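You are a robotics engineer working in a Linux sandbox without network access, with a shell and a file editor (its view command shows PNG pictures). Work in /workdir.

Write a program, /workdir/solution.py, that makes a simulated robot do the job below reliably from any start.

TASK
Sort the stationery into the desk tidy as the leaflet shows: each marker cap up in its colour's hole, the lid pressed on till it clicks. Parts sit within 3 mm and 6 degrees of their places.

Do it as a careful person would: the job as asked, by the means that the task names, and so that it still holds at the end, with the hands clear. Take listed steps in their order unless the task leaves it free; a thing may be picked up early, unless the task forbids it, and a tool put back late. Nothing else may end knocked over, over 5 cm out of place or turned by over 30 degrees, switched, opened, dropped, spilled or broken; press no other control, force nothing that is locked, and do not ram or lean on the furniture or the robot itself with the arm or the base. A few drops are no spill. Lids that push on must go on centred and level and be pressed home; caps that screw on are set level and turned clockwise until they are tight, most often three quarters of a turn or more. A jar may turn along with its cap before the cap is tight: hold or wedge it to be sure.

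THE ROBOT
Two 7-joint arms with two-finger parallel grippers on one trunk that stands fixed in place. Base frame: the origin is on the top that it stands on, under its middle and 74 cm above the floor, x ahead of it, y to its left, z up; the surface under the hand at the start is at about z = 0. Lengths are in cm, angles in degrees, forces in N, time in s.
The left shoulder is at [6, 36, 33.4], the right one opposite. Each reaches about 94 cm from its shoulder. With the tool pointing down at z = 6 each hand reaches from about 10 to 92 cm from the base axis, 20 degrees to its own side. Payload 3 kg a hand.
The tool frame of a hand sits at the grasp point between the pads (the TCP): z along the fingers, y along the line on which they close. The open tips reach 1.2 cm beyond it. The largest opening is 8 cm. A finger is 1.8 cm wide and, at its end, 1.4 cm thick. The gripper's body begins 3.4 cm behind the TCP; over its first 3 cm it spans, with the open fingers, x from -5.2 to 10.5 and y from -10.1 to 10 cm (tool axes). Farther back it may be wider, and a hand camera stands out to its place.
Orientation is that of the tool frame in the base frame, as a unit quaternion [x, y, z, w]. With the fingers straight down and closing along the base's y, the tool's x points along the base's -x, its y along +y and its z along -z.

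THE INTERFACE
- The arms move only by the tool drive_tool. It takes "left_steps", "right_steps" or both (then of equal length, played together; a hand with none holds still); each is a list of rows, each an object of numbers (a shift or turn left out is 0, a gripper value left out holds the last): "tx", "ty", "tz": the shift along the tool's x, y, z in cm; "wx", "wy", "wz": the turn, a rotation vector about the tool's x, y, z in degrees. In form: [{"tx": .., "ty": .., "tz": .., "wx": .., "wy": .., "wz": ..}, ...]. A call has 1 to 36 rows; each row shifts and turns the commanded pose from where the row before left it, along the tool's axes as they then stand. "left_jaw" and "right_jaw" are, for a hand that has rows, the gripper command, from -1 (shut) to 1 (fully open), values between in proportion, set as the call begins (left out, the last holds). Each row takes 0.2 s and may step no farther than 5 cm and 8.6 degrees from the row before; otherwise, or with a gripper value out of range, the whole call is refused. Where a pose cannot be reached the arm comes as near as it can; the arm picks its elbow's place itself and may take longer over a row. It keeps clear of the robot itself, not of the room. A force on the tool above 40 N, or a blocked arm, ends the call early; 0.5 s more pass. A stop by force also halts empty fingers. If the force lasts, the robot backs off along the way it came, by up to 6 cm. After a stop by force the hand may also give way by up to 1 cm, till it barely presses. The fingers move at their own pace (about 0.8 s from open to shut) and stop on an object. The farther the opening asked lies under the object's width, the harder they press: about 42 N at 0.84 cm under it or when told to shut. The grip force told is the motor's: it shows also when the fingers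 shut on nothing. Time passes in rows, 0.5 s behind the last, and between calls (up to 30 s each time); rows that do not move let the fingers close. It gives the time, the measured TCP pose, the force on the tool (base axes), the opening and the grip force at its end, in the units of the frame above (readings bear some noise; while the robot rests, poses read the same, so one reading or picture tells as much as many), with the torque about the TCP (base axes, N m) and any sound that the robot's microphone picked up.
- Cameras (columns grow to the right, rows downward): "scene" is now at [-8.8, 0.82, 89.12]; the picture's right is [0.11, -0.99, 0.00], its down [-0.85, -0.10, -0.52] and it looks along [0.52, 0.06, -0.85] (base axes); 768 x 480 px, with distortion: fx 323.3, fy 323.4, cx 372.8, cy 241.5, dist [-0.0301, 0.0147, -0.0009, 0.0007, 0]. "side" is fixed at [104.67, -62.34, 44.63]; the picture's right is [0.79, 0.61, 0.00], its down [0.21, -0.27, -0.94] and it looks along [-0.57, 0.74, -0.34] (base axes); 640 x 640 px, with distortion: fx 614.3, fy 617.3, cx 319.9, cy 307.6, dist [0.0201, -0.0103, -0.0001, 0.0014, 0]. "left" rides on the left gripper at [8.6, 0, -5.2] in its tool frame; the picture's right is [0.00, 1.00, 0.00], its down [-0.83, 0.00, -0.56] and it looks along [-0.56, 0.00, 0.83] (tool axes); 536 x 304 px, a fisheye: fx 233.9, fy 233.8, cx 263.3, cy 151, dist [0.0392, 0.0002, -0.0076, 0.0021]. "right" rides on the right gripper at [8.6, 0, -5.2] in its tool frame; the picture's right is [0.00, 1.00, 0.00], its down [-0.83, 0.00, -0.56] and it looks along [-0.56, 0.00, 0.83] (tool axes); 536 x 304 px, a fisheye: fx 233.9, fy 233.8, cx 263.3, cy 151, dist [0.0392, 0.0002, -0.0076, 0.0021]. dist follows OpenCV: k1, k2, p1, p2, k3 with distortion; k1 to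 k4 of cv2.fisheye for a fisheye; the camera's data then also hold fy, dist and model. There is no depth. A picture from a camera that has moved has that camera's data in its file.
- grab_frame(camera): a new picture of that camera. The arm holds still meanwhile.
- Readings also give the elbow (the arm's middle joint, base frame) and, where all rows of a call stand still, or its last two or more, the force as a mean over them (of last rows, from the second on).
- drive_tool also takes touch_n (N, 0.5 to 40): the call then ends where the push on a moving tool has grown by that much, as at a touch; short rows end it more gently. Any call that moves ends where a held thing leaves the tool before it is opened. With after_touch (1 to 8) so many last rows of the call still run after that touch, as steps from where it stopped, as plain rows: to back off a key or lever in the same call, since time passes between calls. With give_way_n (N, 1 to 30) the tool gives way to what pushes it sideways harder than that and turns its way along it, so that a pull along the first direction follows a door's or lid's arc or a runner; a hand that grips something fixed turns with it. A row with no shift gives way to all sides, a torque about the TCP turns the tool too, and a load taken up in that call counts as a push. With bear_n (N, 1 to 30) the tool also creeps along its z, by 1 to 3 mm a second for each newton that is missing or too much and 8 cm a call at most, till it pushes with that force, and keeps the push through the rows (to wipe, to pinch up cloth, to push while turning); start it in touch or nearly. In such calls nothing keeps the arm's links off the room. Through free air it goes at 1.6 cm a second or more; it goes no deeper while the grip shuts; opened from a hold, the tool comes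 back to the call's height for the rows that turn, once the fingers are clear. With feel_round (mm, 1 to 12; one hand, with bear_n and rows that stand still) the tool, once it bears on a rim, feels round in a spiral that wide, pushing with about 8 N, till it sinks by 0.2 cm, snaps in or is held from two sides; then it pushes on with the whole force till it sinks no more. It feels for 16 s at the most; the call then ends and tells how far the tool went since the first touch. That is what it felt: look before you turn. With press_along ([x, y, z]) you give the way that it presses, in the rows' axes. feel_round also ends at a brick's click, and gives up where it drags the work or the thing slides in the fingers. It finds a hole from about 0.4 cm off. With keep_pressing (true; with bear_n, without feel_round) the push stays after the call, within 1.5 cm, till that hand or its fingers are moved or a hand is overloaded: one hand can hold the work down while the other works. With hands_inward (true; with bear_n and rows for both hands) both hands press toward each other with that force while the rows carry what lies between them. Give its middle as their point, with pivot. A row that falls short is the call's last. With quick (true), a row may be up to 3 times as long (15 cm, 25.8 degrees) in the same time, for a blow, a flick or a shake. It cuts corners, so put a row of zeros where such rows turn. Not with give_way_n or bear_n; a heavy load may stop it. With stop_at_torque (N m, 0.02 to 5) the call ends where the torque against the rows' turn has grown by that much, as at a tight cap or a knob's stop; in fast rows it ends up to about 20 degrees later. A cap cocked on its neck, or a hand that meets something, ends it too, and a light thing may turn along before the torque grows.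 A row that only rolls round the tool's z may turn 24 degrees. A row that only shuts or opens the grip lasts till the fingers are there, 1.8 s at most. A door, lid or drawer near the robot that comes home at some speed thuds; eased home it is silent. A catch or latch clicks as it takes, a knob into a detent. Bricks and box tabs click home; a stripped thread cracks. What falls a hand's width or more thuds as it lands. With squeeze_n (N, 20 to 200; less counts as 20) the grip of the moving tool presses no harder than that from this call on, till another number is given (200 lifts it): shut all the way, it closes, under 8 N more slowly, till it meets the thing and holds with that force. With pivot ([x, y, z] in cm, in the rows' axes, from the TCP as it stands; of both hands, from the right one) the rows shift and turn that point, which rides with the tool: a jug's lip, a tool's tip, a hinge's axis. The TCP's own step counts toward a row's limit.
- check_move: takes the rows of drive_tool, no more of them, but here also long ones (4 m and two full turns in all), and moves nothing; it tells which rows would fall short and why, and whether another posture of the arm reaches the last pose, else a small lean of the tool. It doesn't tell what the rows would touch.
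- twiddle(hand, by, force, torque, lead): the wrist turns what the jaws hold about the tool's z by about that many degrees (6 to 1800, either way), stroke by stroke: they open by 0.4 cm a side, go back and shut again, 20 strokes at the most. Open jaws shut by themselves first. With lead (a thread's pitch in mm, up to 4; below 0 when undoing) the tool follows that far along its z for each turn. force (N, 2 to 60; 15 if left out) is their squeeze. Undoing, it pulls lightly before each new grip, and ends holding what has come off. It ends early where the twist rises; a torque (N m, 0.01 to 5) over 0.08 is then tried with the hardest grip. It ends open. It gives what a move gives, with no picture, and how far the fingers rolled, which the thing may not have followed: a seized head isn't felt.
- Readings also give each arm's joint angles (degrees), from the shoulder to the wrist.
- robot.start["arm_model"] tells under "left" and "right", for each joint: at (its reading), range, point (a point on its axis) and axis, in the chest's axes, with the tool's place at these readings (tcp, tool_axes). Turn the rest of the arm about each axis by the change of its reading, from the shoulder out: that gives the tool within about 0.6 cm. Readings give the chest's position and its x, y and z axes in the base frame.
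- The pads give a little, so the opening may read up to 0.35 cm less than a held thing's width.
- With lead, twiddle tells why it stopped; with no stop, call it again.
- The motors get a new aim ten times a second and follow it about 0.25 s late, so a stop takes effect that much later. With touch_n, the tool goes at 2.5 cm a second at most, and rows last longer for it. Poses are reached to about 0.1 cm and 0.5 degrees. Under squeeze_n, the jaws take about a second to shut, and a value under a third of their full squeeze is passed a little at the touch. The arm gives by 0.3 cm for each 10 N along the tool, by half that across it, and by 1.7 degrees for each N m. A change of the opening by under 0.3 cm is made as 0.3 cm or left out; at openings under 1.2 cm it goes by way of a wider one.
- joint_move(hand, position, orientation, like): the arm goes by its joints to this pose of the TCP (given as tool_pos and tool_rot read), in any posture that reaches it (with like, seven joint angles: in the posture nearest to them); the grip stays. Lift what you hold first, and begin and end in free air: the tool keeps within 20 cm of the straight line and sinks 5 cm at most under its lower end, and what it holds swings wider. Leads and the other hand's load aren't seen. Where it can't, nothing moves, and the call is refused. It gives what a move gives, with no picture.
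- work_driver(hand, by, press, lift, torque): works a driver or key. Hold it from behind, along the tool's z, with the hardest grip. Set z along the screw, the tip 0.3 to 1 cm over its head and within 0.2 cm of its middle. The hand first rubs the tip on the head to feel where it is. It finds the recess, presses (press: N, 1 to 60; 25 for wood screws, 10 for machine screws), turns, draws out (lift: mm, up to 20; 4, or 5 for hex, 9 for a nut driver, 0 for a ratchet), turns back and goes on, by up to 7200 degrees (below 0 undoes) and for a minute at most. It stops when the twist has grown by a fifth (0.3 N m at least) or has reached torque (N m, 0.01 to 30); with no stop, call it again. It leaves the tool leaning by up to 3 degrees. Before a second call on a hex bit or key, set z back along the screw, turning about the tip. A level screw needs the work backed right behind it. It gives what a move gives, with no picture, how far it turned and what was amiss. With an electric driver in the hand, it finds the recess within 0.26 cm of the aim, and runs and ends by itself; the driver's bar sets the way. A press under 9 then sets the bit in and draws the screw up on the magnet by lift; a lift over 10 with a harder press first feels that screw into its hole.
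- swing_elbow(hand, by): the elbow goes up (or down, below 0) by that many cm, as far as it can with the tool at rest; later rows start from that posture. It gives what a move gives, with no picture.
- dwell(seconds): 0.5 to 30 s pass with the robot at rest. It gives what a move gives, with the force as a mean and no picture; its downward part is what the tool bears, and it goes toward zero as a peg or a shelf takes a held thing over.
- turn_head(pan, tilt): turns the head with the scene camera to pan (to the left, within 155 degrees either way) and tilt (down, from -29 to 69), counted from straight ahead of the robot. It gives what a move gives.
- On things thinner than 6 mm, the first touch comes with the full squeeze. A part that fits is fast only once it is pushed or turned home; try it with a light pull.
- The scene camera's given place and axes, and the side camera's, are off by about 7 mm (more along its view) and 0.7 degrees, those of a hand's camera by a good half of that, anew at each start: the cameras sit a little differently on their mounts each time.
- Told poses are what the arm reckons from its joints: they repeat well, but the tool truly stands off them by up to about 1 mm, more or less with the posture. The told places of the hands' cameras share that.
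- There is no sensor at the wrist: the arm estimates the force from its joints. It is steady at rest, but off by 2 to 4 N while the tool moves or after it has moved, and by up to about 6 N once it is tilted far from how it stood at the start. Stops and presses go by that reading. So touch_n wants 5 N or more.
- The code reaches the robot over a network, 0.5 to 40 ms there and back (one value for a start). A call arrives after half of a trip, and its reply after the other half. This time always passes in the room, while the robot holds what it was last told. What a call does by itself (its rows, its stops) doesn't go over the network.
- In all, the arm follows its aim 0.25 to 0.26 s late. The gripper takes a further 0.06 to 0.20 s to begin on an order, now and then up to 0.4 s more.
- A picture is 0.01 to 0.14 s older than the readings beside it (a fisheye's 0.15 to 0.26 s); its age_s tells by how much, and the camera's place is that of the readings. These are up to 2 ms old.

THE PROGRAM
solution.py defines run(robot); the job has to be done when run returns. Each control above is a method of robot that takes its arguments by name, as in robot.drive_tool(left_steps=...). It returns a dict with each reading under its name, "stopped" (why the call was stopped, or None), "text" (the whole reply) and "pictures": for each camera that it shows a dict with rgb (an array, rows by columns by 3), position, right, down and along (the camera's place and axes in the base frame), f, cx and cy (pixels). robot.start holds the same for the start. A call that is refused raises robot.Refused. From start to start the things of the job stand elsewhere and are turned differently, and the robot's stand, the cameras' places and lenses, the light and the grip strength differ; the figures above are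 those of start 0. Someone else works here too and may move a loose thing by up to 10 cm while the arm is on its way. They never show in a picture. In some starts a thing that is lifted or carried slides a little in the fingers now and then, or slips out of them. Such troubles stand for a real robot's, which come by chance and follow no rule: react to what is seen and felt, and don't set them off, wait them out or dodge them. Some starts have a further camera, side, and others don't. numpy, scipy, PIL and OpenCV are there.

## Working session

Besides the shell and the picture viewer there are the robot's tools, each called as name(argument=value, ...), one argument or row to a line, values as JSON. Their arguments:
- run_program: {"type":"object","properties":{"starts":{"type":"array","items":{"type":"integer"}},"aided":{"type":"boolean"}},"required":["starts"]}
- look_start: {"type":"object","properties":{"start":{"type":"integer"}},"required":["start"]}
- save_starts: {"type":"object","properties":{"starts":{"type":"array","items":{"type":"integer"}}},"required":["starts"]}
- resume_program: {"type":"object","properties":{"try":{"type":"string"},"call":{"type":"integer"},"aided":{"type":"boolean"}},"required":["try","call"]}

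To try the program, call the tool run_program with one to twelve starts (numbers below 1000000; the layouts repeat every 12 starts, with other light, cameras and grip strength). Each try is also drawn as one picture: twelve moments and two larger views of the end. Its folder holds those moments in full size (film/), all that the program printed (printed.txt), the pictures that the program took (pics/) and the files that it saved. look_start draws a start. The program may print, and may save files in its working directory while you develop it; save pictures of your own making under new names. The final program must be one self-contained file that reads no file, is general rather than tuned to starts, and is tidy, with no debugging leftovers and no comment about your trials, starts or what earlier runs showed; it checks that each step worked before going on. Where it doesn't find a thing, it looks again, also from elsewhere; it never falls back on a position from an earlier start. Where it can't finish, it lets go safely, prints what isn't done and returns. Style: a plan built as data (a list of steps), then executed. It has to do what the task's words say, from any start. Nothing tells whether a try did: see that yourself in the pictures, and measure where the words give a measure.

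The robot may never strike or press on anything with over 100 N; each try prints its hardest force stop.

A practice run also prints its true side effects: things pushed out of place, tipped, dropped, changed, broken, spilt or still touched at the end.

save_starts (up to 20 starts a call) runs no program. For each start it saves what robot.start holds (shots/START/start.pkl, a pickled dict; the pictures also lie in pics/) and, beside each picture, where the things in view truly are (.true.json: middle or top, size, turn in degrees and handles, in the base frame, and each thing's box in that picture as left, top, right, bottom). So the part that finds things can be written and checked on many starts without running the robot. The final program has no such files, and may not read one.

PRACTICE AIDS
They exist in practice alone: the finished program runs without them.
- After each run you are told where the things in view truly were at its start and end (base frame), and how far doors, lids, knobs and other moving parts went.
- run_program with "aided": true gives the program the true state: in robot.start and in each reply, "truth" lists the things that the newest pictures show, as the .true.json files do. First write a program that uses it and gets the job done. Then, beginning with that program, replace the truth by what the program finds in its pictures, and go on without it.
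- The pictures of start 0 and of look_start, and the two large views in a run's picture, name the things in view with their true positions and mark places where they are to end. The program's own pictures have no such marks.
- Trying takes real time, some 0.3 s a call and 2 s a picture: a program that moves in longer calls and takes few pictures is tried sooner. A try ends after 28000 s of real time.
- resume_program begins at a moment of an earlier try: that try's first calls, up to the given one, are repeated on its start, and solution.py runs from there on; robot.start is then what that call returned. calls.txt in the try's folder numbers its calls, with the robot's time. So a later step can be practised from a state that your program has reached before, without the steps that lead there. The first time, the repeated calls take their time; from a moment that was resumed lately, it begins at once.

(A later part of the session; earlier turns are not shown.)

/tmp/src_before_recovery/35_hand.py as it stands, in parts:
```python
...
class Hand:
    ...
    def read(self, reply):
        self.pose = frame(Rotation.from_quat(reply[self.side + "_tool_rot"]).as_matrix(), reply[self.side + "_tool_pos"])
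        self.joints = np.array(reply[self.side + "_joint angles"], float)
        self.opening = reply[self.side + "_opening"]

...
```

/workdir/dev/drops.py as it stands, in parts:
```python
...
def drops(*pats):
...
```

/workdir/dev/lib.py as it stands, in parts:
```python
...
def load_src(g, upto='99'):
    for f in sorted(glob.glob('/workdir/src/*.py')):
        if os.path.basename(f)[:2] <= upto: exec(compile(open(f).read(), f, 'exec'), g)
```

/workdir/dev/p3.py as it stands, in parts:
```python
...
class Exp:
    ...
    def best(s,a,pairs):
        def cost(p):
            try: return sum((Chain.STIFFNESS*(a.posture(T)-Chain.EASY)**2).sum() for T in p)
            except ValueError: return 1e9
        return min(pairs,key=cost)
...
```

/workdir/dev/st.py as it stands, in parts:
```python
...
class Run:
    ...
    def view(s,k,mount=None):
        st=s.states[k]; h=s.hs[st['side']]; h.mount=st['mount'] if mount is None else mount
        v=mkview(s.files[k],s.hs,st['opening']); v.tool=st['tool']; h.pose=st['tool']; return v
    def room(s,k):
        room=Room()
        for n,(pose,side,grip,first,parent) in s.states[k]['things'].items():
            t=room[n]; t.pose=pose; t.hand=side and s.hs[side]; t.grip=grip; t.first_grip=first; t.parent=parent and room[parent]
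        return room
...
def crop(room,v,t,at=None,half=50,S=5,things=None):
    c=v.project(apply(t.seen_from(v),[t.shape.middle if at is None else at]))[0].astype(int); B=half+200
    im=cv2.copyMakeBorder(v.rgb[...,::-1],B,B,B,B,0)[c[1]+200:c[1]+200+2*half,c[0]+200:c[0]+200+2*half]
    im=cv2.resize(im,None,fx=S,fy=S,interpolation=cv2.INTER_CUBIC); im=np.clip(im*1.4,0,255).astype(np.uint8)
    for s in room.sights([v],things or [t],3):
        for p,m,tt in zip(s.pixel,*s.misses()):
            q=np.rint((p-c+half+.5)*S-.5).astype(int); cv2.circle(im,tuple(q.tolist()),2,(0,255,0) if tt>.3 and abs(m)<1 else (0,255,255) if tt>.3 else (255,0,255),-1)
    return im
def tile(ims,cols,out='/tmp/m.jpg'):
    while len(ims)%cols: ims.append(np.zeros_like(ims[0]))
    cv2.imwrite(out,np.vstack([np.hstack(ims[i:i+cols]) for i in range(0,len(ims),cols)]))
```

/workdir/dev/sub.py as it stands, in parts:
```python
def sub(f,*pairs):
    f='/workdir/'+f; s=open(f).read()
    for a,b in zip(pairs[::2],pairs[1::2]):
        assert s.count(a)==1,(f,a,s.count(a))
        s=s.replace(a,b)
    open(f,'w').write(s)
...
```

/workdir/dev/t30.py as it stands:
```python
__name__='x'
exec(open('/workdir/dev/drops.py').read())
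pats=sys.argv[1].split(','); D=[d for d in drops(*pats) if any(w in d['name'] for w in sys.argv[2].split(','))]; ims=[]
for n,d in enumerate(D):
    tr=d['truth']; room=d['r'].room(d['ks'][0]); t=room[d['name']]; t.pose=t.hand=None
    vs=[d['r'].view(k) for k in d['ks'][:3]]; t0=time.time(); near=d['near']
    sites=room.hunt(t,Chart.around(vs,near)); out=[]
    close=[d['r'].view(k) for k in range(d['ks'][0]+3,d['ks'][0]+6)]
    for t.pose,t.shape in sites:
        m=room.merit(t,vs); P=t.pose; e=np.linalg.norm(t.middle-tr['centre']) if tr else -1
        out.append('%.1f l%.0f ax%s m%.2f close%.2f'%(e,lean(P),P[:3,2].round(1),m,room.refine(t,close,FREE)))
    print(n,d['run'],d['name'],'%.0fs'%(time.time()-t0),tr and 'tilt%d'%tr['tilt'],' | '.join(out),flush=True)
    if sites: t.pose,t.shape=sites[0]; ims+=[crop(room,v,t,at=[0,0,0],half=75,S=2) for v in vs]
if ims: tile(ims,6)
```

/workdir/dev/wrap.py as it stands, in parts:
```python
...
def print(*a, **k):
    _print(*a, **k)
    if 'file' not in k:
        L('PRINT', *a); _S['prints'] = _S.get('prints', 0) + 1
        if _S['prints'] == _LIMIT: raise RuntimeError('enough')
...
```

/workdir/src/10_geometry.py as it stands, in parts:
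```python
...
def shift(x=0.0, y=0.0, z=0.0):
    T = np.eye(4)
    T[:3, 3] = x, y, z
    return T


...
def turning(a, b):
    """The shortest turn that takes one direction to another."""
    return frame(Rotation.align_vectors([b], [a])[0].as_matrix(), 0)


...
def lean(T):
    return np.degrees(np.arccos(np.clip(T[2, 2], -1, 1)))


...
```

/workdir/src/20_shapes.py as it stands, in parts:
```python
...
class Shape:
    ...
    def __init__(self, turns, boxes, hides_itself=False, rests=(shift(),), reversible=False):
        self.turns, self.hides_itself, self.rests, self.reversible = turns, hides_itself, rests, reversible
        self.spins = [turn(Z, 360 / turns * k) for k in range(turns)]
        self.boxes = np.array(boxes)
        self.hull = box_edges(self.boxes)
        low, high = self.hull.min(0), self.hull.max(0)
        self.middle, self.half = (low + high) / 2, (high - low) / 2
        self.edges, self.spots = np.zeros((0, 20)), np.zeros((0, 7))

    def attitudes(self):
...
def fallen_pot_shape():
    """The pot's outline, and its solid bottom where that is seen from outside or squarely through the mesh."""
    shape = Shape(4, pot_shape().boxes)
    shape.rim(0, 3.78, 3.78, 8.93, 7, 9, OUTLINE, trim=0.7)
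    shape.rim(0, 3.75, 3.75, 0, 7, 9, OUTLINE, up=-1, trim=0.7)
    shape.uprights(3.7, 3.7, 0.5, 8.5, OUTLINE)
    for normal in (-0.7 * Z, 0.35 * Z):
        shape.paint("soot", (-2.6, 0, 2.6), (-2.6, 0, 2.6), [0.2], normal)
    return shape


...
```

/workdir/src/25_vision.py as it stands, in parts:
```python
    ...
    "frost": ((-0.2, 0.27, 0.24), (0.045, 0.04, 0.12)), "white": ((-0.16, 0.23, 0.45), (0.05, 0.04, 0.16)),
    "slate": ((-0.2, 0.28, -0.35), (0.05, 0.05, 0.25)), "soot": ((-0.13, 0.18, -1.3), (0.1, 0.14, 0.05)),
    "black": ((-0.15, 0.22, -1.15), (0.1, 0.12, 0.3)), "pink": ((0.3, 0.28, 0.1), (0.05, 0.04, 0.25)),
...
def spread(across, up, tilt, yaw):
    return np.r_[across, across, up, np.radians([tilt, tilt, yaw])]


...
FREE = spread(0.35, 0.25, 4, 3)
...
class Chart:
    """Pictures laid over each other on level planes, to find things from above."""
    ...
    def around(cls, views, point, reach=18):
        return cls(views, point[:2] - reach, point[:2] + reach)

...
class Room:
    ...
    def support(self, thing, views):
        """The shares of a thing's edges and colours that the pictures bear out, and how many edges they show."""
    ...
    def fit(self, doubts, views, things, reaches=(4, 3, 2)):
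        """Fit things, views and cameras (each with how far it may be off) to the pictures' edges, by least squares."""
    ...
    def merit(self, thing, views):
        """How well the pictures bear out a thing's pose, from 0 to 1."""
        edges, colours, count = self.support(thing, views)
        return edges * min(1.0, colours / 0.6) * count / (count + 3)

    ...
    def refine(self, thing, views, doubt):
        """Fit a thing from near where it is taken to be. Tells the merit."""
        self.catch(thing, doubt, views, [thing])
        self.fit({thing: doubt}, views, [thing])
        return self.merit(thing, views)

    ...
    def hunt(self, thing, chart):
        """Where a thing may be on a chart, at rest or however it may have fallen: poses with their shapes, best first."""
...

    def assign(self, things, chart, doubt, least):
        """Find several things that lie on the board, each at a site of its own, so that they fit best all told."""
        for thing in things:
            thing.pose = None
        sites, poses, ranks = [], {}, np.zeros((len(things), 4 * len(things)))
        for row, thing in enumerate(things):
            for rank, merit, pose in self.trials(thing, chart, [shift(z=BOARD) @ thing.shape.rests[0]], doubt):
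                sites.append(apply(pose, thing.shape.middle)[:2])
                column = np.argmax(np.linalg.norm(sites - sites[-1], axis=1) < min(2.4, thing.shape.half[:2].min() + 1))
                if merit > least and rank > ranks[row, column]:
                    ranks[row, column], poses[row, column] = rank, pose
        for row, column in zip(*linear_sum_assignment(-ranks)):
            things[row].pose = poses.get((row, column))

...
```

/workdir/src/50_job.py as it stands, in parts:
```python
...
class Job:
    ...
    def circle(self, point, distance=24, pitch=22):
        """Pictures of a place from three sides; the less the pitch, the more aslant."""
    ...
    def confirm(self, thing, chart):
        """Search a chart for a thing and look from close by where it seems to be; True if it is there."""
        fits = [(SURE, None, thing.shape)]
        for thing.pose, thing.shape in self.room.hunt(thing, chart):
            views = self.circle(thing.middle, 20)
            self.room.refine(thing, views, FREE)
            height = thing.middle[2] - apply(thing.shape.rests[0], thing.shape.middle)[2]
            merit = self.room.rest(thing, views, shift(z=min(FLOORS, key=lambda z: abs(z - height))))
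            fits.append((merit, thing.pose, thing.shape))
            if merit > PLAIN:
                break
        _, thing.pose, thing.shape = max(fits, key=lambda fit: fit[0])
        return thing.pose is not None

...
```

View /tmp/m.jpg

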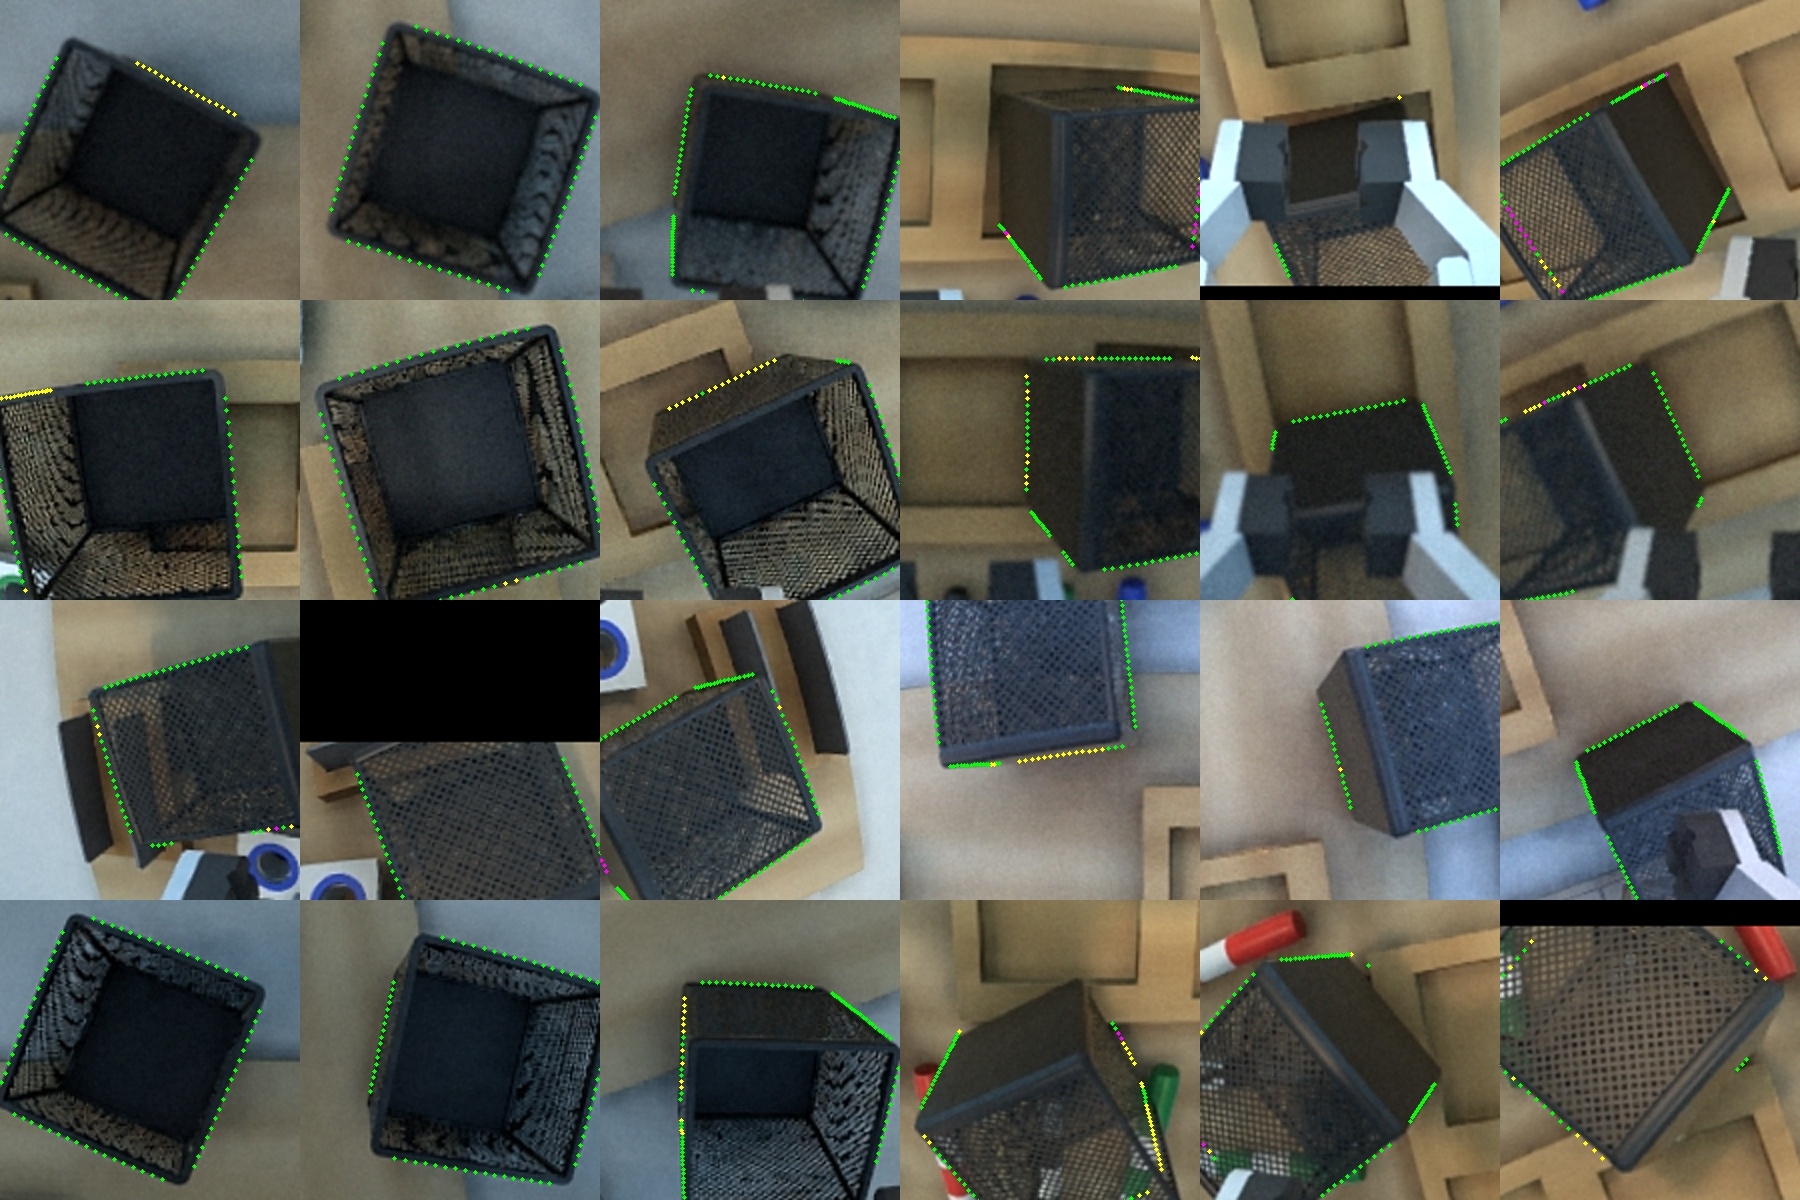

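```bash
cd /workdir && python3 - <<'E'
exec(open('dev/sub.py').read())
sub('src/25_vision.py','"soot": ((-0.13, 0.18, -1.3), (0.1, 0.14, 0.05))','"soot": ((-0.15, 0.22, -1.6), (0.12, 0.16, 0.33))',
'''    def assign(self, things''','''    def tell_apart(self, thing, views):
        """Of the poses in which a thing looks much the same, take the one that the pictures bear out best."""
        fits = [(0, thing.pose)]
        for thing.pose in [thing.pose @ twin for twin in thing.shape.twins if lean(thing.pose @ twin) < 135]:
            for doubt in (spread(0.5, 0.5, 2, 2), FREE):
                self.refine(thing, views, doubt)
            edges, colours, _ = self.support(thing, views)
            fits.append((edges + 0.5 * colours, thing.pose))
        thing.pose = max(fits, key=lambda fit: fit[0])[1]

    def assign(self, things''')
sub('src/20_shapes.py','''        self.edges, self.spots = np.zeros((0, 20)), np.zeros((0, 7))
''','''        self.edges, self.spots, self.twins = np.zeros((0, 20)), np.zeros((0, 7)), []
''','''[0.2], normal)
''','''[0.2], normal)
    shape.twins = [shift(z=4.5) @ turning(Z, way) @ shift(z=-4.5) for way in (X, Y, Z, -X, -Y, -Z)]
''')
sub('src/50_job.py','''            views = self.circle(thing.middle, 20)
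            self.room.refine(thing, views, FREE)
''','''            views = self.circle(thing.middle, 20)
            self.room.tell_apart(thing, views + chart.views)
            self.room.refine(thing, views, FREE)
''')
sub('dev/t30.py',"        m=room.merit(t,vs); P","        room.tell_apart(t,vs+close*(d['run'][:3]=='022')); m=room.merit(t,vs); P", "if sites: t.pose,t.shape=sites[0]; ims","if sites: t.pose,t.shape=sites[0]; room.tell_apart(t,vs+close*(d['run'][:3]=='022')); ims")
E
python3 -c "
import sys; sys.path.insert(0,'dev')
from lib import load_src
load_src(globals(),'29')
print(turning(Z,-Z).round(2), turning(Z,Z).round(2))"
OMP_NUM_THREADS=1 python3 dev/t30.py 019,022 pot
```

```text
[[-1.  0.  0.  0.]
 [ 0.  1.  0.  0.]
 [-0.  0. -1.  0.]
 [ 0.  0.  0.  1.]] [[1. 0. 0. 0.]
 [0. 1. 0. 0.]
 [0. 0. 1. 0.]
 [0. 0. 0. 1.]]
0 019_start154 pot 8s tilt0 0.0 l0 ax[-0. -0.  1.] m0.92 close0.73
1 019_start157 pot 8s tilt90 0.1 l91 ax[-0.1  1.  -0. ] m0.90 close0.77 | 2.4 l1 ax[ 0. -0.  1.] m0.61 close0.45 | 2.4 l20 ax[ 0.  -0.3  0.9] m0.54 close0.43
2 019_start160 pot 8s tilt0 0.1 l1 ax[-0. -0.  1.] m0.95 close0.55 | 0.7 l2 ax[-0. -0.  1.] m0.69 close0.53
3 019_start161 pot 7s tilt98 0.1 l99 ax[-0.   1.  -0.1] m0.90 close0.91
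4 022_start164 pot 8s tilt90 0.1 l89 ax[ 0.2 -1.   0. ] m0.80 close0.94
5 022_start165 pot 9s tilt90 0.2 l89 ax[-1.  -0.1  0. ] m0.83 close0.89 | 0.2 l89 ax[-1.  -0.1  0. ] m0.83 close0.90
6 022_start166 pot 7s tilt10 0.1 l11 ax[-0.2 -0.   1. ] m0.98 close0.44
7 022_start167 pot 10s tilt91 0.1 l91 ax[ 0.9  0.5 -0. ] m0.83 close0.91 | 3.4 l114 ax[ 0.9  0.2 -0.4] m0.62 close0.37
```

View /tmp/m.jpg

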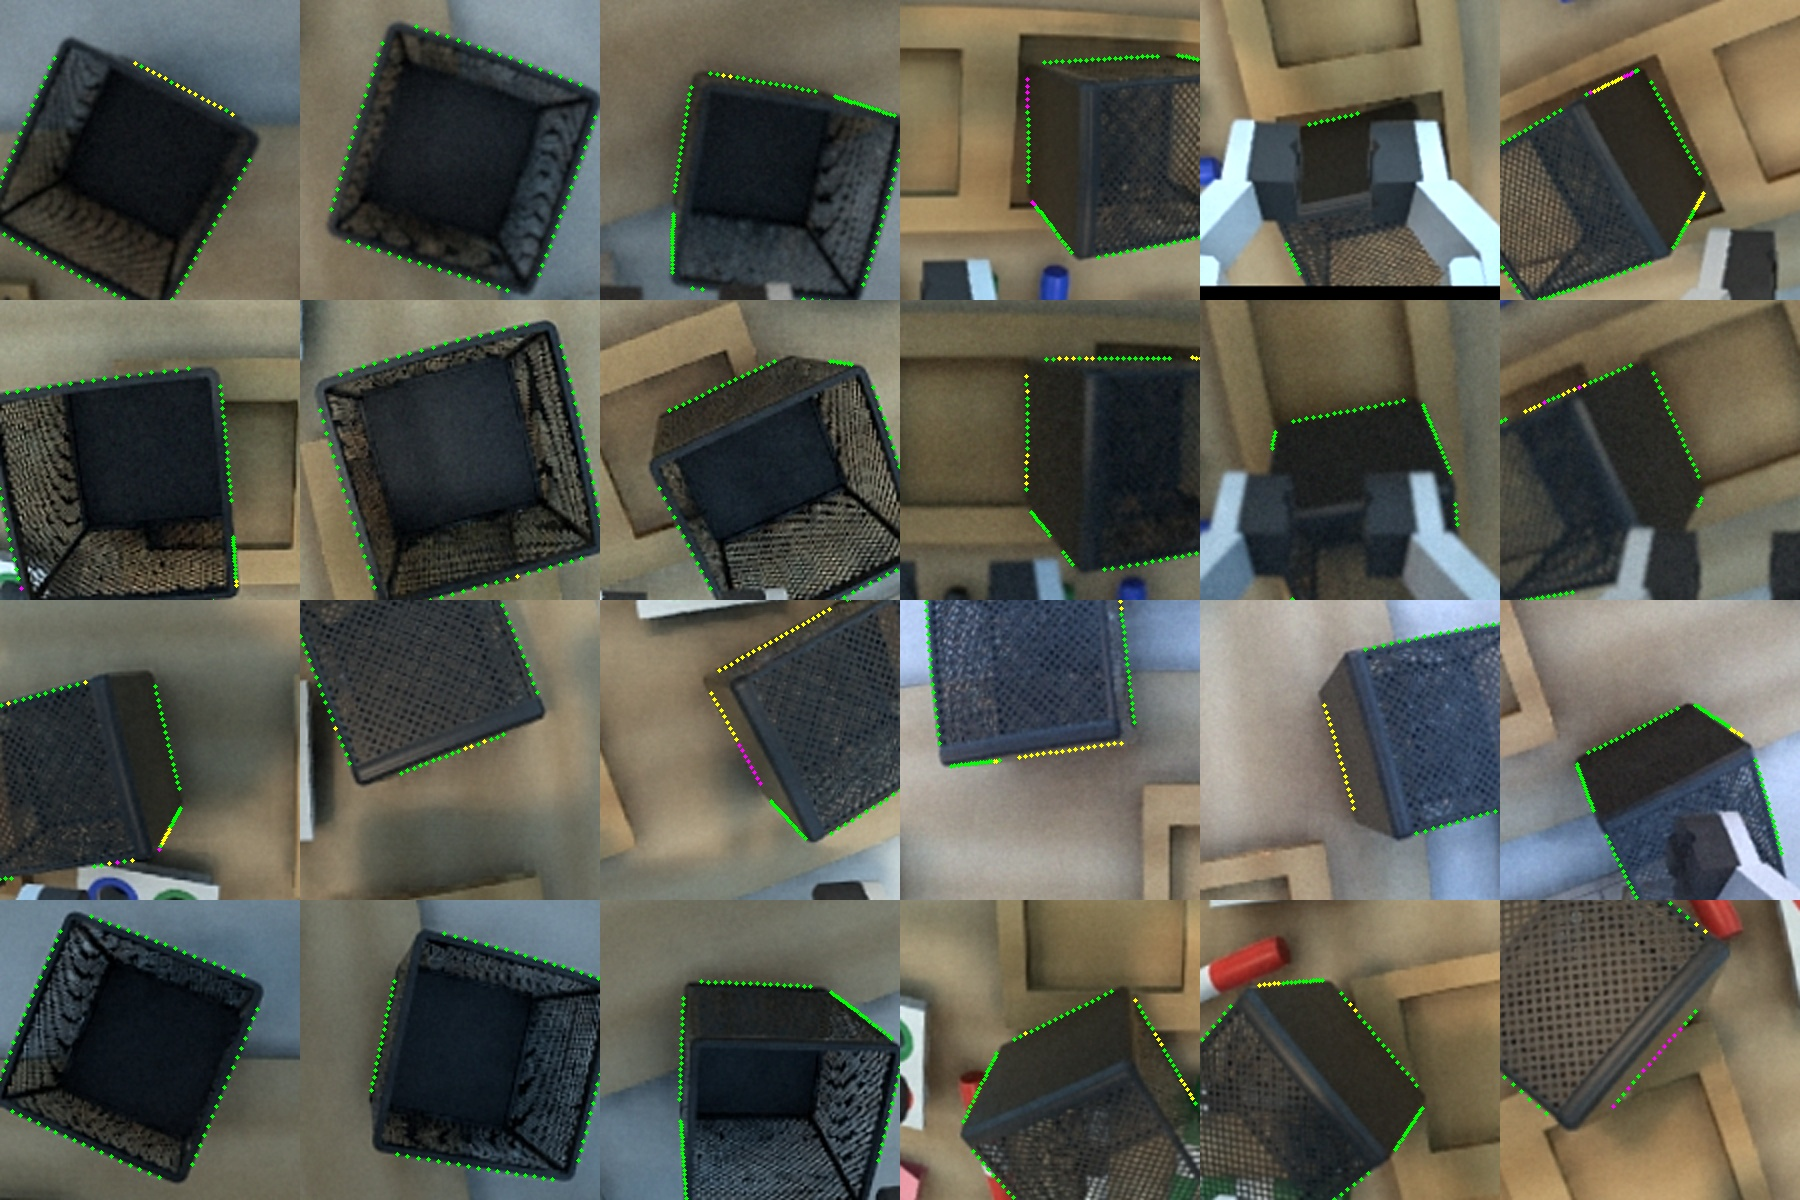

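```bash
cd /workdir && cat > dev/t34.py <<'E'
__name__='x'
exec(open('/workdir/dev/drops.py').read())
d=[d for d in drops('022_start166') if d['name']=='pot'][0]
room=d['r'].room(d['ks'][0]); t=room['pot']; t.pose=t.hand=None
vs=[d['r'].view(k) for k in d['ks'][:3]]; t.pose,t.shape=room.hunt(t,Chart.around(vs,d['near']))[0]
close=[d['r'].view(k) for k in range(18,24)]
print([np.round(room.support(t,[v]),2) for v in close]); tile([crop(room,v,t,half=130,S=2) for v in close],3)
E
OMP_NUM_THREADS=1 python3 dev/t34.py; grep -v -e found -e jaws runs/022_start166/log.txt | cut -c1-200 | sed -n 20,50p
```

```text
[array([ 0.99,  0.96, 68.  ]), array([ 0.11,  0.44, 73.  ]), array([ 0.25,  0.41, 70.  ]), array([ 0.09,  0.52, 68.  ]), array([ 0.1 ,  0.48, 74.  ]), array([ 0.24,  0.41, 71.  ])]
  63   90.2  choose pot right 4 [3.63 0.   8.  ] 0.3 tilt 10 [ 23.   4.  10. 163. -50.   8. -75.]
  66  124.9    travel right [ 32.94 -12.66  15.9 ] via 18 [  12  -18   36  168    9   19 -118] dev 28 elbow 4.0
  68  128.5   search pot True [ 34.28 -16.01   0.9 ] y67.0 l10.4 [(1.44, 0.82), (1.39, 0.82), (0.88, 0.42), (0.87, 0.42)] TRUE d[ 0.07 -0.01  0.02] dy-0.0 tilt11
  68  128.5  approach [ 34.28 -16.01   0.9 ] y67.0 l10.4 [0. 0. 0. 0. 0. 0.] TRUE d[ 0.07 -0.01  0.02] dy-0.0 tilt11
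  79  145.4  DROP pot 1 16 [ 34.25 -12.6   15.61]
  81  149.9 PRINT pot: dropped on purpose
  88  165.6    joint_move right [ 23.15  -8.56   8.73 145.55  14.21  62.68  22.81]
  89  167.5    travel right [ 35.99 -13.6   17.39] via 21 [ 29  -4   3 147  14  57  23] dev 6 elbow 15.0
  94  175.4    travel right [ 35.23 -12.61  17.39] via 17 [ 34  -4   9 148 -15  56 -26] dev 4 elbow 7.3
  98  180.9    travel right [ 34.12 -13.19  17.39] via 17 [ 36 -17   6 166 -43  26 -80] dev 3 elbow 7.2
  99  180.9   hunt pot [(array([ 33.3, -16.1,   5.3]), 10)] [(1.34, 0.89)]
 102  198.7    travel right [ 35.08 -16.17  16.74] via 17 [ 25  -6   5 151  14  55  20] dev 3 elbow 9.3
 106  203.8    travel right [ 33.61 -14.35  16.74] via 17 [ 32  -7  12 152 -14  54 -26] dev 1 elbow 6.5
 110  210.9    travel right [ 33.15 -16.06  24.56] via 25 [ 45 -36  -3 169 -33  41 -94] dev 10 elbow 11.2
 111  210.9   confirm pot False None 
 111  210.9   hunt pot [(array([ 33.3, -16.1,   5.3]), 10)] [(1.34, 0.89)]
 114  228.0    travel right [ 35.08 -16.17  16.74] via 25 [ 24  -6   6 151  14  56  20] dev 2 elbow 9.3
 118  233.1    travel right [ 33.61 -14.35  16.74] via 17 [ 31  -7  13 152 -14  54 -26] dev 0 elbow 6.4
 122  239.9    travel right [ 33.15 -16.06  24.56] via 25 [ 43 -36  -1 169 -32  40 -95] dev 8 elbow 11.1
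 123  239.9   confirm pot False None 
 126  248.2    travel right [ 57. -45.  32.] via 32 [  7  -5 -16 126  -1  59  -9] dev 13 elbow 34.6
 129  252.6    travel left [59.4  47.9  25.05] via 32 [ -6  23  -6  97  -3  90 -10] dev 2 elbow 15.5
 133  256.0    travel left [59.4  32.9  25.05] via 25 [  3  21   0 100   1  89   3] dev 0 elbow 22.8
 137  259.8    travel left [56.77 19.9  25.16] via 25 [ 10  16   6 107   5  80  14] dev 1 elbow 25.2
 141  266.1    travel left [50.57 20.33 17.06] via 25 [ 12   4   5 140  15  39  65] dev 0 elbow 17.4
 145  274.2    travel left [51.12 24.5  16.17] via 17 [ 12   9   9 134 -32  55 -40] dev 4 elbow 15.8
 149  280.1    travel left [44.05 22.52 19.59] via 20 [  16  -11    4  154    2   37 -152] dev 0 elbow 14.4
 153  283.9    travel left [52.95 40.33 17.93] via 20 [   5    2  -10  142    0   36 -175] dev 8 elbow 15.9
 158  296.1    travel left [57. 51. 32.] via 32 [ -9  -2  -8 123  -1  59 -16] dev 2 elbow 12.5
 161  301.3    travel right [ 59.37 -22.05  25.08] via 32 [16 24 -5 96  8 90  9] dev 8 elbow 24.4
 165  304.9    travel right [59.37 -7.05 25.08] via 25 [26 32 -2 82 13 93 21] dev 8 elbow 24.1
```

View /tmp/m.jpg

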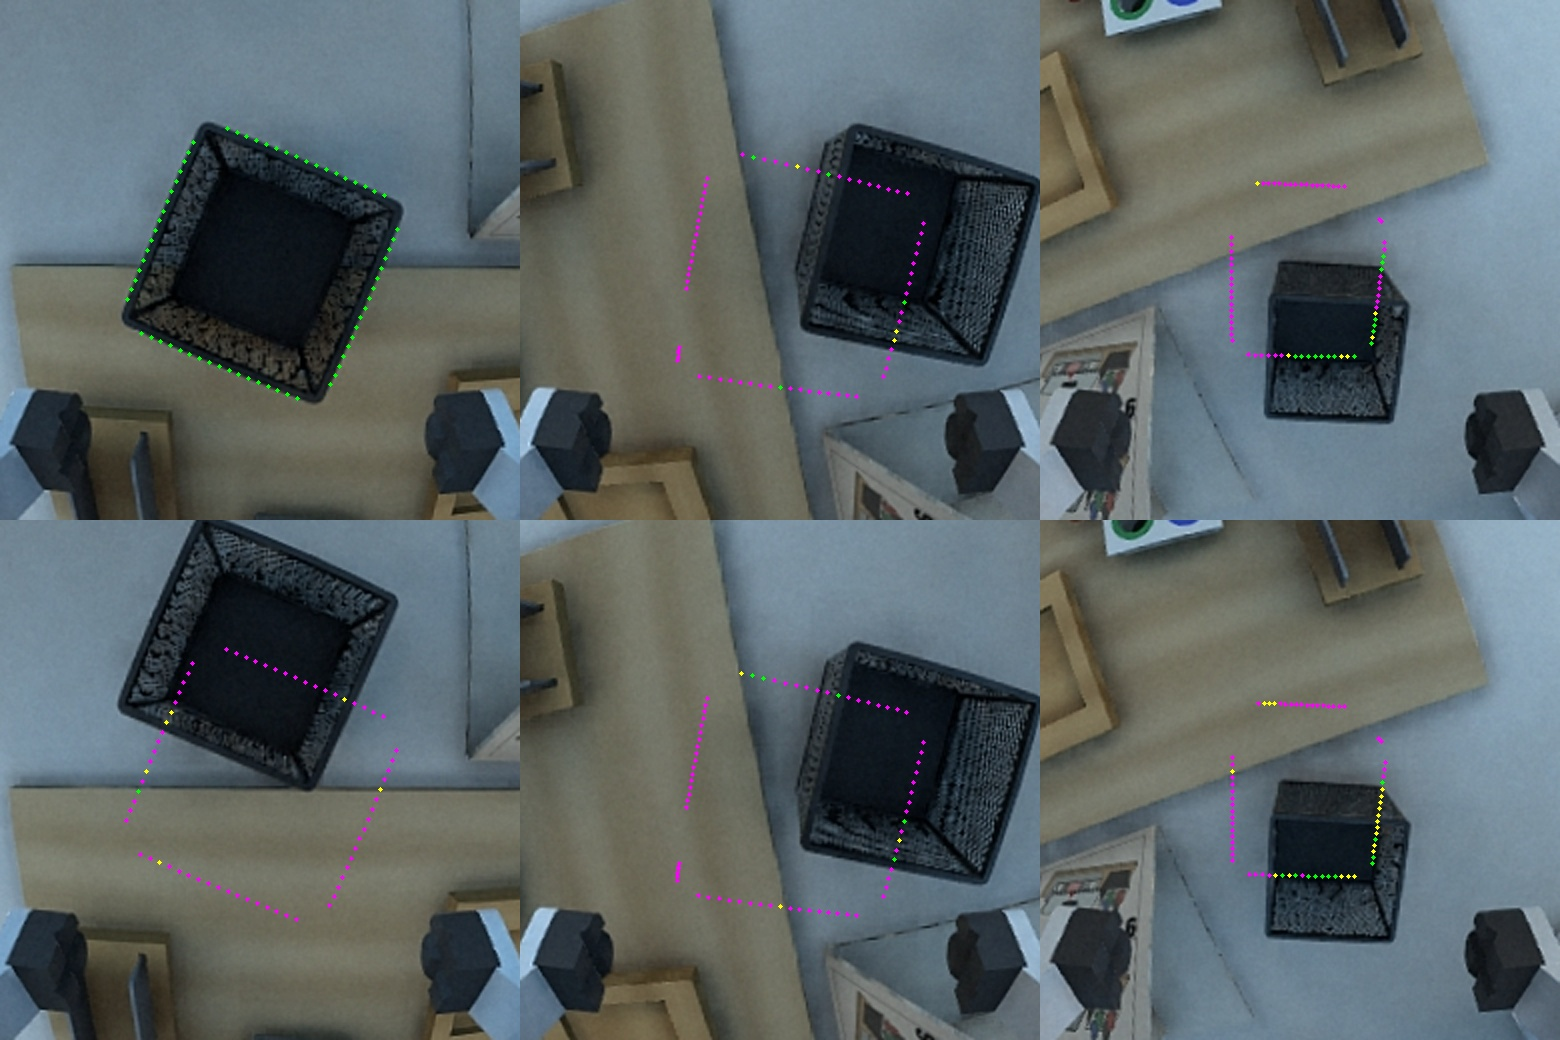

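```bash
cd /workdir && awk '$1>=440 && $1<=500' runs/022_start166/log.txt | grep -v -e found | cut -c1-210 | head -50; echo; awk '$1>=425 && $1<=450' runs/022_start164/log.txt | cut -c1-260
```

```text
 442  848.7    travel left [58.02 10.5   9.17] via 32 [ 11  28  15 121 -13  33  39] dev 10 elbow 6.3
 443  850.7    jaws 3.2 3.2 [58.12 10.64  9.1 ]
 444  850.7   search blue marker True [69.36 11.27  1.78] y93.8 l90.0 [(1.45, 0.89), (1.4, 0.89), (0.92, 0.51), (1.08, 0.68)] TRUE d[0.03 0.02 0.07] dy-0.2 tilt90
 444  850.7  approach [69.36 11.27  1.78] y93.8 l90.0 [0. 0. 0. 0. 0. 0.] TRUE d[0.03 0.02 0.07] dy-0.2 tilt90
 447  856.5    stop touch [] [57.98, 10.51, 2.19] [-0.4, 0.2, 1.8] 3.2 
 449  860.3    jaws 0 1.62 [57.98 10.55  2.29]
 452  864.4  DROP blue marker 2 28 [57.95 10.47 13.38]
 453  865.9    stop  ['heard: thud'] [58.02, 10.41, 18.42] [-0.7, -0.8, 0.3] 4.1 
 454  869.5    jaws 0 0.0 [58.02 10.41 18.4 ]
 454  869.5 PRINT blue marker: dropped on purpose
 456  872.7    jaws 2.2 2.2 [58.02 10.41 18.4 ]
 460  880.0    travel left [57. 51. 32.] via 32 [-15  -2  -2 123   0  60 -16] dev 3 elbow 12.6
 463  888.1    travel right [63.16 10.69 19.34] via 19 [ 31  71  17  25  -2 103  39] dev 9 elbow 15.6
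 467  895.0    travel right [62.75 11.27 19.34] via 19 [ 45  69  -3  27 -10 101 -38] dev 2 elbow 12.0
 471  901.2    travel right [61.71 11.1  17.39] via 19 [ 41  38   3  90 -30  46 -97] dev 0 elbow 11.0
 472  901.2   hunt blue marker [(array([62.7, 10.8,  1.8]), 90), (array([60.4, 10.7,  1.8]), 89), (array([65.6, 11. ,  1.9]), 87)] [(1.56, 0.97)]
 472  901.2 PRINT blue marker: there is no way to a pose
 474  915.3 PRINT blue marker: there is no way to a pose
 476  918.5 PRINT blue marker: there is no way to a pose
 476  918.5 ===== red marker
 476  918.5  choose red marker right 0 [ 0.   -0.4  11.35] 1.65 tilt 0 [ 25.  38.   4. 115.  -5.  27.  26.]
 479  930.8    travel right [58.23 -7.42  9.15] via 27 [ 38  30  -9 117   8  34  18] dev 14 elbow 5.2
 480  934.1    jaws 3.2 3.1 [58.37 -7.27  9.08]
 481  934.1   search red marker True [69.57 -6.26  1.75] y95.9 l90.0 [(1.49, 0.92), (1.44, 0.92), (0.88, 0.53), (0.9, 0.57)] TRUE d[ 0.06 -0.06  0.05] dy-0.1 tilt90
 481  934.1  approach [69.57 -6.26  1.75] y95.9 l90.0 [0. 0. 0. 0. 0. 0.] TRUE d[ 0.06 -0.06  0.05] dy-0.1 tilt90
 488  944.3    stop touch [] [58.26, -7.46, 2.14] [-1.1, 0.5, 1.4] 3.1 
 490  947.9    jaws 0 1.62 [58.25 -7.42  2.23]
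 493  952.5  DROP red marker 3 20 [58.2  -7.46 15.79]
 494  954.0    stop  ['heard: thud'] [58.28, -7.48, 20.8] [-0.7, 0.1, 1.1] 4.1 
 495  957.5    jaws 0 0.0 [58.28 -7.49 20.75]
 495  957.5 PRINT red marker: dropped on purpose
 497  960.7    jaws 2.2 2.2 [58.28 -7.49 20.75]

 428  883.7    jaws 0 1.61 [51.67 -1.65 36.47]
 429  885.6    jaws 2.2 2.2 [60.17  1.68 31.62]
 432  890.1  handed over right [ 0.    0.4  11.35] [-0. -1.  0.] [51.67 -1.65 36.47]
 435  895.6    travel left [57. 51. 32.] via 33 [-19  -2   2 123   0  59 -17] dev 7 elbow 12.5
 438  905.2    travel right [44.89 12.21 28.1 ] via 29 [ 65  66  -9  29 -30 136 -44] dev 4 elbow 7.2
 439  905.2   line_up grip [ 0.12 -0.03 -0.07  0.34 -0.25  0.08] [ 0.96  0.34 37.  ] TRUE d[0.04 0.06 0.11] dy-4.7 tilt30 | parent [  0.92   0.75 193.  ] TRUE d[ 0.02  0.01 -0.08] dy0.1 tilt0 drift [ 0.09 -0.01  0.07  0.1   0.   -0.02]
 441  907.9   line_up grip [ 0.08 -0.04 -0.08  0.43 -0.32  0.18] [ 0.91  0.16 39.  ] TRUE d[0.05 0.1  0.06] dy-5.7 tilt0 | parent [ 0.92  0.77 19.  ] TRUE d[ 0.02  0.01 -0.08] dy0.1 tilt0 drift [ 0.09 -0.01  0.07  0.1   0.   -0.02]
 443  917.9    stop touch [] [44.99, 2.02, 13.6] [0.2, 0.4, 1.6] 1.58 
 443  917.9   lower True entry 1 height 0.00 [ 0.03 -0.09  0.02]
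 444  919.9    jaws 2.2 2.2 [44.99  2.02 13.59]
 446  922.9    stop stopped in row 1 (right hand): the arm was blocked (upper arm on something outside); the commanded pose is now the measured one [] [45.27, 4.97, 15.37] [1.3, 2.1, 0.2] 2.2 [67.1, 75.1, -12.8, 45.4, -38.3, 136.5, -43.5]
 446  922.9 PRINT blue marker: stopped in row 1 (right hand): the arm was blocked (upper arm on something outside); the commanded pose is now the measured one
```

```bash
cd /workdir && n=$(grep -n "===== first divider" runs/022_start166/log.txt | head -1 | cut -d: -f1); tail -n +$n runs/022_start166/log.txt | grep -v -e travel -e jaws -e "hunt" | cut -c1-250 | head -60
```

```text
 825 1581.5 ===== first divider
 840 1607.6  choose first divider right 1 [0.  0.  3.5] 0.2 tilt 0 [ 11.  17.   1. 149.  -1.  13.  13.]
 845 1621.3   search first divider True [ 48.08 -26.71   1.4 ] y90.1 l0.0 [(1.55, 0.88), (1.42, 0.88), (0.73, 0.29), (0.69, 0.26)] TRUE d[ 0.08 -0.01 -0.05] dy0.1 tilt0
 845 1621.3  approach [ 48.08 -26.71   1.4 ] y90.1 l0.0 [0. 0. 0. 0. 0. 0.] TRUE d[ 0.08 -0.01 -0.05] dy0.1 tilt0
 856 1640.7  DROP first divider 8 40 [ 49.39 -23.78  22.65]
 857 1642.2    stop  ['heard: thud'] [49.96, -21.63, 22.82] [-1.3, 0.4, 2.3] 2.66 
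 858 1645.3 PRINT first divider: dropped on purpose
 886 1696.6   confirm first divider True [ 53.17 -11.69   1.  ] y130.0 l90.0 TRUE d[0.06 0.01 0.  ] dy-59.0 tilt90
 886 1696.6   search base True [46.46 11.94  0.86] y90.0 l0.2 [(1.17, 0.81), (0.58, 0.27), (0.82, 0.53), (1.09, 0.81)] TRUE d[ 0.06  0.14 -0.04] dy-0.0 tilt0
 898 1718.6  choose first divider right 260 [-1.05  3.3   1.95] 3.9 tilt 0 [ 17.  29.   5. 134.  -9.  17. -71.]
 903 1729.4   search first divider True [ 53.18 -11.7    1.01] y92.7 l90.0 [(1.6, 0.91), (1.55, 0.91), (1.53, 0.91), (1.06, 0.59)] TRUE d[0.07 0.01 0.01] dy83.7 tilt90
 903 1729.4  approach [ 53.18 -11.7    1.01] y92.7 l90.0 [0. 0. 0. 0. 0. 0.] TRUE d[0.07 0.01 0.01] dy83.7 tilt90
 910 1739.7    stop touch [] [52.08, -15.37, 2.14] [0.2, 1.5, 1.8] 5.0 
 913 1745.0  hand over
 928 1784.6  handed over left [-0.   -3.22  3.72] [-0.    0.71 -0.71] [58.04  2.88 34.35]
 935 1797.8   line_up grip [ 0.11  0.02  0.3   2.02 -0.17 -0.16] [0.91 0.47 7.  ] TRUE d[-0.14  0.09 -0.3 ] dy-1.1 tilt1 | parent [ 0.74  0.34 64.  ] TRUE d[ 0.12  0.23 -0.05] dy0.0 tilt0 drift [-0.08  0.13  0.09  0.1   0.05 -0.08]
 941 1804.2   line_up grip [ 0.06  0.02 -0.3   1.57  0.94  0.12] [0.81 0.47 5.  ] TRUE d[0.29 0.13 0.12] dy-1.2 tilt2 | parent [ 0.79  0.14 64.  ] TRUE d[ 0.12  0.23 -0.05] dy0.0 tilt0 drift [ 0.02  0.17  0.16  0.12  0.29 -0.02]
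 947 1812.5    stop touch [] [49.53, 13.66, 9.92] [1.2, -0.9, 2.5] 0.25 
 947 1812.5   lower False entry 1 height 1.40 [0.12 0.02 3.95]
 952 1817.0   line_up grip [ -0.18  -0.03   0.76   2.61 -10.37  -0.57] [0.92 0.51 5.  ] TRUE d[-0.91  0.21  0.23] dy-1.4 tilt1 | parent [ 0.69  0.29 64.  ] TRUE d[ 0.12  0.23 -0.05] dy0.0 tilt0 drift [-0.01  0.13  0.09  0.07  0.   -0.13]
 958 1823.1   line_up grip [ 0.07  0.02  0.09  1.82 -0.15 -0.08] [0.86 0.5  7.  ] TRUE d[ 0.03  0.08 -0.11] dy-1.0 tilt11 | parent [ 0.7  0.5 64. ] TRUE d[ 0.12  0.23 -0.05] dy0.0 tilt0 drift [-0.01  0.15  0.07  0.01 -0.07 -0.05]
 963 1832.1    stop touch [] [49.5, 13.66, 9.85] [0.3, -0.7, 2.3] 0.25 
 963 1832.1   lower False entry 5 height 0.80 [-0.07  0.02  3.67]
 968 1836.6   line_up grip [ -0.27  -0.01   0.69   2.06 -10.63  -0.63] [0.85 0.56 5.  ] TRUE d[-1.02  0.13  0.28] dy-1.1 tilt1 | parent [ 0.56  0.41 64.  ] TRUE d[ 0.12  0.23 -0.05] dy0.0 tilt0 drift [-0.02  0.1   0.08  0.13 -0.09 -0.12]
 970 1838.5   line_up grip [ 0.83  0.05  0.48 -1.54  0.08 -0.24] [ 0.82  0.18 10.  ] TRUE d[ 0.46 -0.19 -0.9 ] dy0.8 tilt12 | parent [ 0.63  0.53 64.  ] TRUE d[ 0.12  0.23 -0.05] dy0.0 tilt0 drift [-0.    0.17  0.11  0.05 -0.03 -0.12]
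 976 1849.8   lower True entry 5 height 1.10 [0.02 0.08 1.05]
 992 1875.7  seated first divider False 3 [0.69 1.44] [ 0.69 -0.05 -0.   -0.    0.01 -1.43] [  0.64   0.69 156.  ] TRUE d[-0.07 -0.03 -0.09] dy-0.4 tilt0
 992 1875.7 PRINT first divider: not in its place
1028 1940.0   confirm first divider True [46.2  14.2   2.33] y88.3 l3.7 TRUE d[-0.14  0.09 -0.02] dy-0.7 tilt0
1040 1960.9 PRINT first divider: there is no way to take the first divider to its place
1054 1984.8 ===== second divider
1070 2011.7  choose second divider right 0 [0.  0.  3.5] 0.2 tilt 0 [   9.   19.    7.  147.   -9.   14. -156.]
1075 2022.0   search second divider True [ 47.98 -22.62   1.39] y90.5 l0.0 [(1.45, 0.89), (1.41, 0.9), (0.65, 0.22), (0.58, 0.16)] TRUE d[-0.02 -0.02 -0.06] dy-0.5 tilt0
1075 2022.0  approach [ 47.98 -22.62   1.39] y90.5 l0.0 [0. 0. 0. 0. 0. 0.] TRUE d[-0.02 -0.02 -0.06] dy-0.5 tilt0
1081 2033.9  DROP second divider 2 34 [ 47.98 -22.57  15.56]
1083 2038.3 PRINT second divider: dropped on purpose
1112 2093.1   confirm second divider True [ 45.92 -26.09   2.7 ] y-67.4 l90.0 TRUE d[ 0.13 -0.05  0.1 ] dy-74.4 tilt90
1112 2093.1   search base True [46.49 11.89  0.86] y89.8 l0.3 [(1.14, 0.8), (0.85, 0.55), (1.09, 0.8), (0.72, 0.44)] TRUE d[ 0.09  0.09 -0.04] dy-0.2 tilt0
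1124 2111.9  choose second divider right 285 [-1.05 -3.3   1.95] 3.9 tilt 0 [ 14.  21.   2. 146.  -3.  13.  12.]
1129 2127.6   search second divider True [ 45.9  -26.09   2.7 ] y-100.5 l90.0 [(1.64, 0.97), (1.59, 0.97), (1.57, 0.97), (1.02, 0.55)] TRUE d[ 0.12 -0.05  0.1 ] dy72.5 tilt90
1129 2127.6  approach [ 45.9  -26.09   2.7 ] y-100.5 l90.0 [0. 0. 0. 0. 0. 0.] TRUE d[ 0.12 -0.05  0.1 ] dy72.5 tilt90
1136 2137.8    stop touch [] [49.06, -23.79, 3.75] [-0.1, 1.3, 1.6] 5.0 
1139 2143.2  hand over
1158 2182.2  handed over left [-0.    3.03  3.85] [ 0.   -0.38 -0.92] [54.18  2.28 35.52]
1166 2202.1   line_up grip [ 0.01 -0.1   0.1   0.9   0.22 -0.35] [1.   0.68 5.  ] TRUE d[-0.29  0.1   0.21] dy-0.3 tilt176 | parent [ 0.64  0.89 63.  ] TRUE d[ 0.17  0.18 -0.04] dy-0.2 tilt0 drift [-0.17 -0.03  0.07  0.16  0.09 -0.15]
1170 2206.2   line_up grip [ 0.01 -0.11  0.17  1.25  0.23 -0.23] [1.   0.66 5.  ] TRUE d[-0.27  0.15  0.12] dy-0.4 tilt176 | parent [ 0.58  0.86 64.  ] TRUE d[ 0.17  0.18 -0.04] dy-0.2 tilt0 drift [-0.09 -0.04  0.09  0.11  0.01 -0.06]
1176 2213.8    stop touch [] [49.58, 20.75, 10.38] [0.2, -0.6, 3.1] 0.18 
1176 2213.8   lower False entry 1 height 0.00 [ 0.12 -0.03  4.01]
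1181 2218.1   line_up grip [ 0.   -0.1   0.09  1.11  0.21 -0.32] [1.   0.68 5.  ] TRUE d[-0.24  0.16  0.18] dy-0.4 tilt176 | parent [ 0.79  0.89 64.  ] TRUE d[ 0.07  0.18 -0.04] dy-0.2 tilt0 drift [-0.17 -0.02  0.09  0.21  0.05 -0.2 ]
1187 2224.4   line_up grip [ 0.01 -0.12  0.15  1.57  0.27 -0.35] [1.   0.66 5.  ] TRUE d[-0.3   0.2   0.12] dy-0.5 tilt176 | parent [ 0.74  0.87 63.  ] TRUE d[ 0.07  0.18 -0.04] dy-0.2 tilt0 drift [-0.1  -0.05  0.08  0.2   0.04 -0.18]
1195 2235.8    stop touch [] [49.53, 20.83, 10.02] [-2.0, -1.3, 1.1] 0.18 
1195 2235.8   lower False entry 5 height 0.10 [-0.    0.08  3.66]
1200 2240.0   line_up grip [ 0.01 -0.12  0.12  1.17  0.2  -0.35] [1.   0.67 5.  ] TRUE d[-0.31  0.13  0.15] dy0.0 tilt176 | parent [ 0.79  0.98 64.  ] TRUE d[ 0.17  0.08 -0.04] dy-0.2 tilt0 drift [-0.09  0.03  0.1   0.22  0.04 -0.18]
1206 2246.3   line_up grip [ 0.   -0.1   0.12  0.77  0.24 -0.33] [1.   0.66 5.  ] TRUE d[-0.2   0.16  0.14] dy-0.3 tilt176 | parent [ 0.72  0.95 64.  ] TRUE d[ 0.17  0.08 -0.04] dy-0.2 tilt0 drift [-0.06 -0.01  0.1   0.17 -0.01 -0.17]
1212 2258.2   lower True entry 5 height 0.10 [-0.02  0.04  0.07]
1228 2283.1  seated second divider True 3 [0.04 0.24] [ 0.02  0.02  0.    0.01 -0.01  0.12] [  0.76   0.75 150.  ] TRUE d[-0.05  0.07 -0.1 ] dy-0.2 tilt180
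1228 2283.1 ===== first divider
1240 2303.4 PRINT first divider: there is no way to take the first divider to its place
1262 2347.3  choose first divider left 200 [-0.    3.22  3.72] 0.2 tilt 27 [ 16.  11.   8. 150.   8.  46. -73.]
1267 2358.5   search first divider False None [(1.04, 0.43), (0.94, 0.38), (1.01, 0.45), (1.01, 0.46)] 
```

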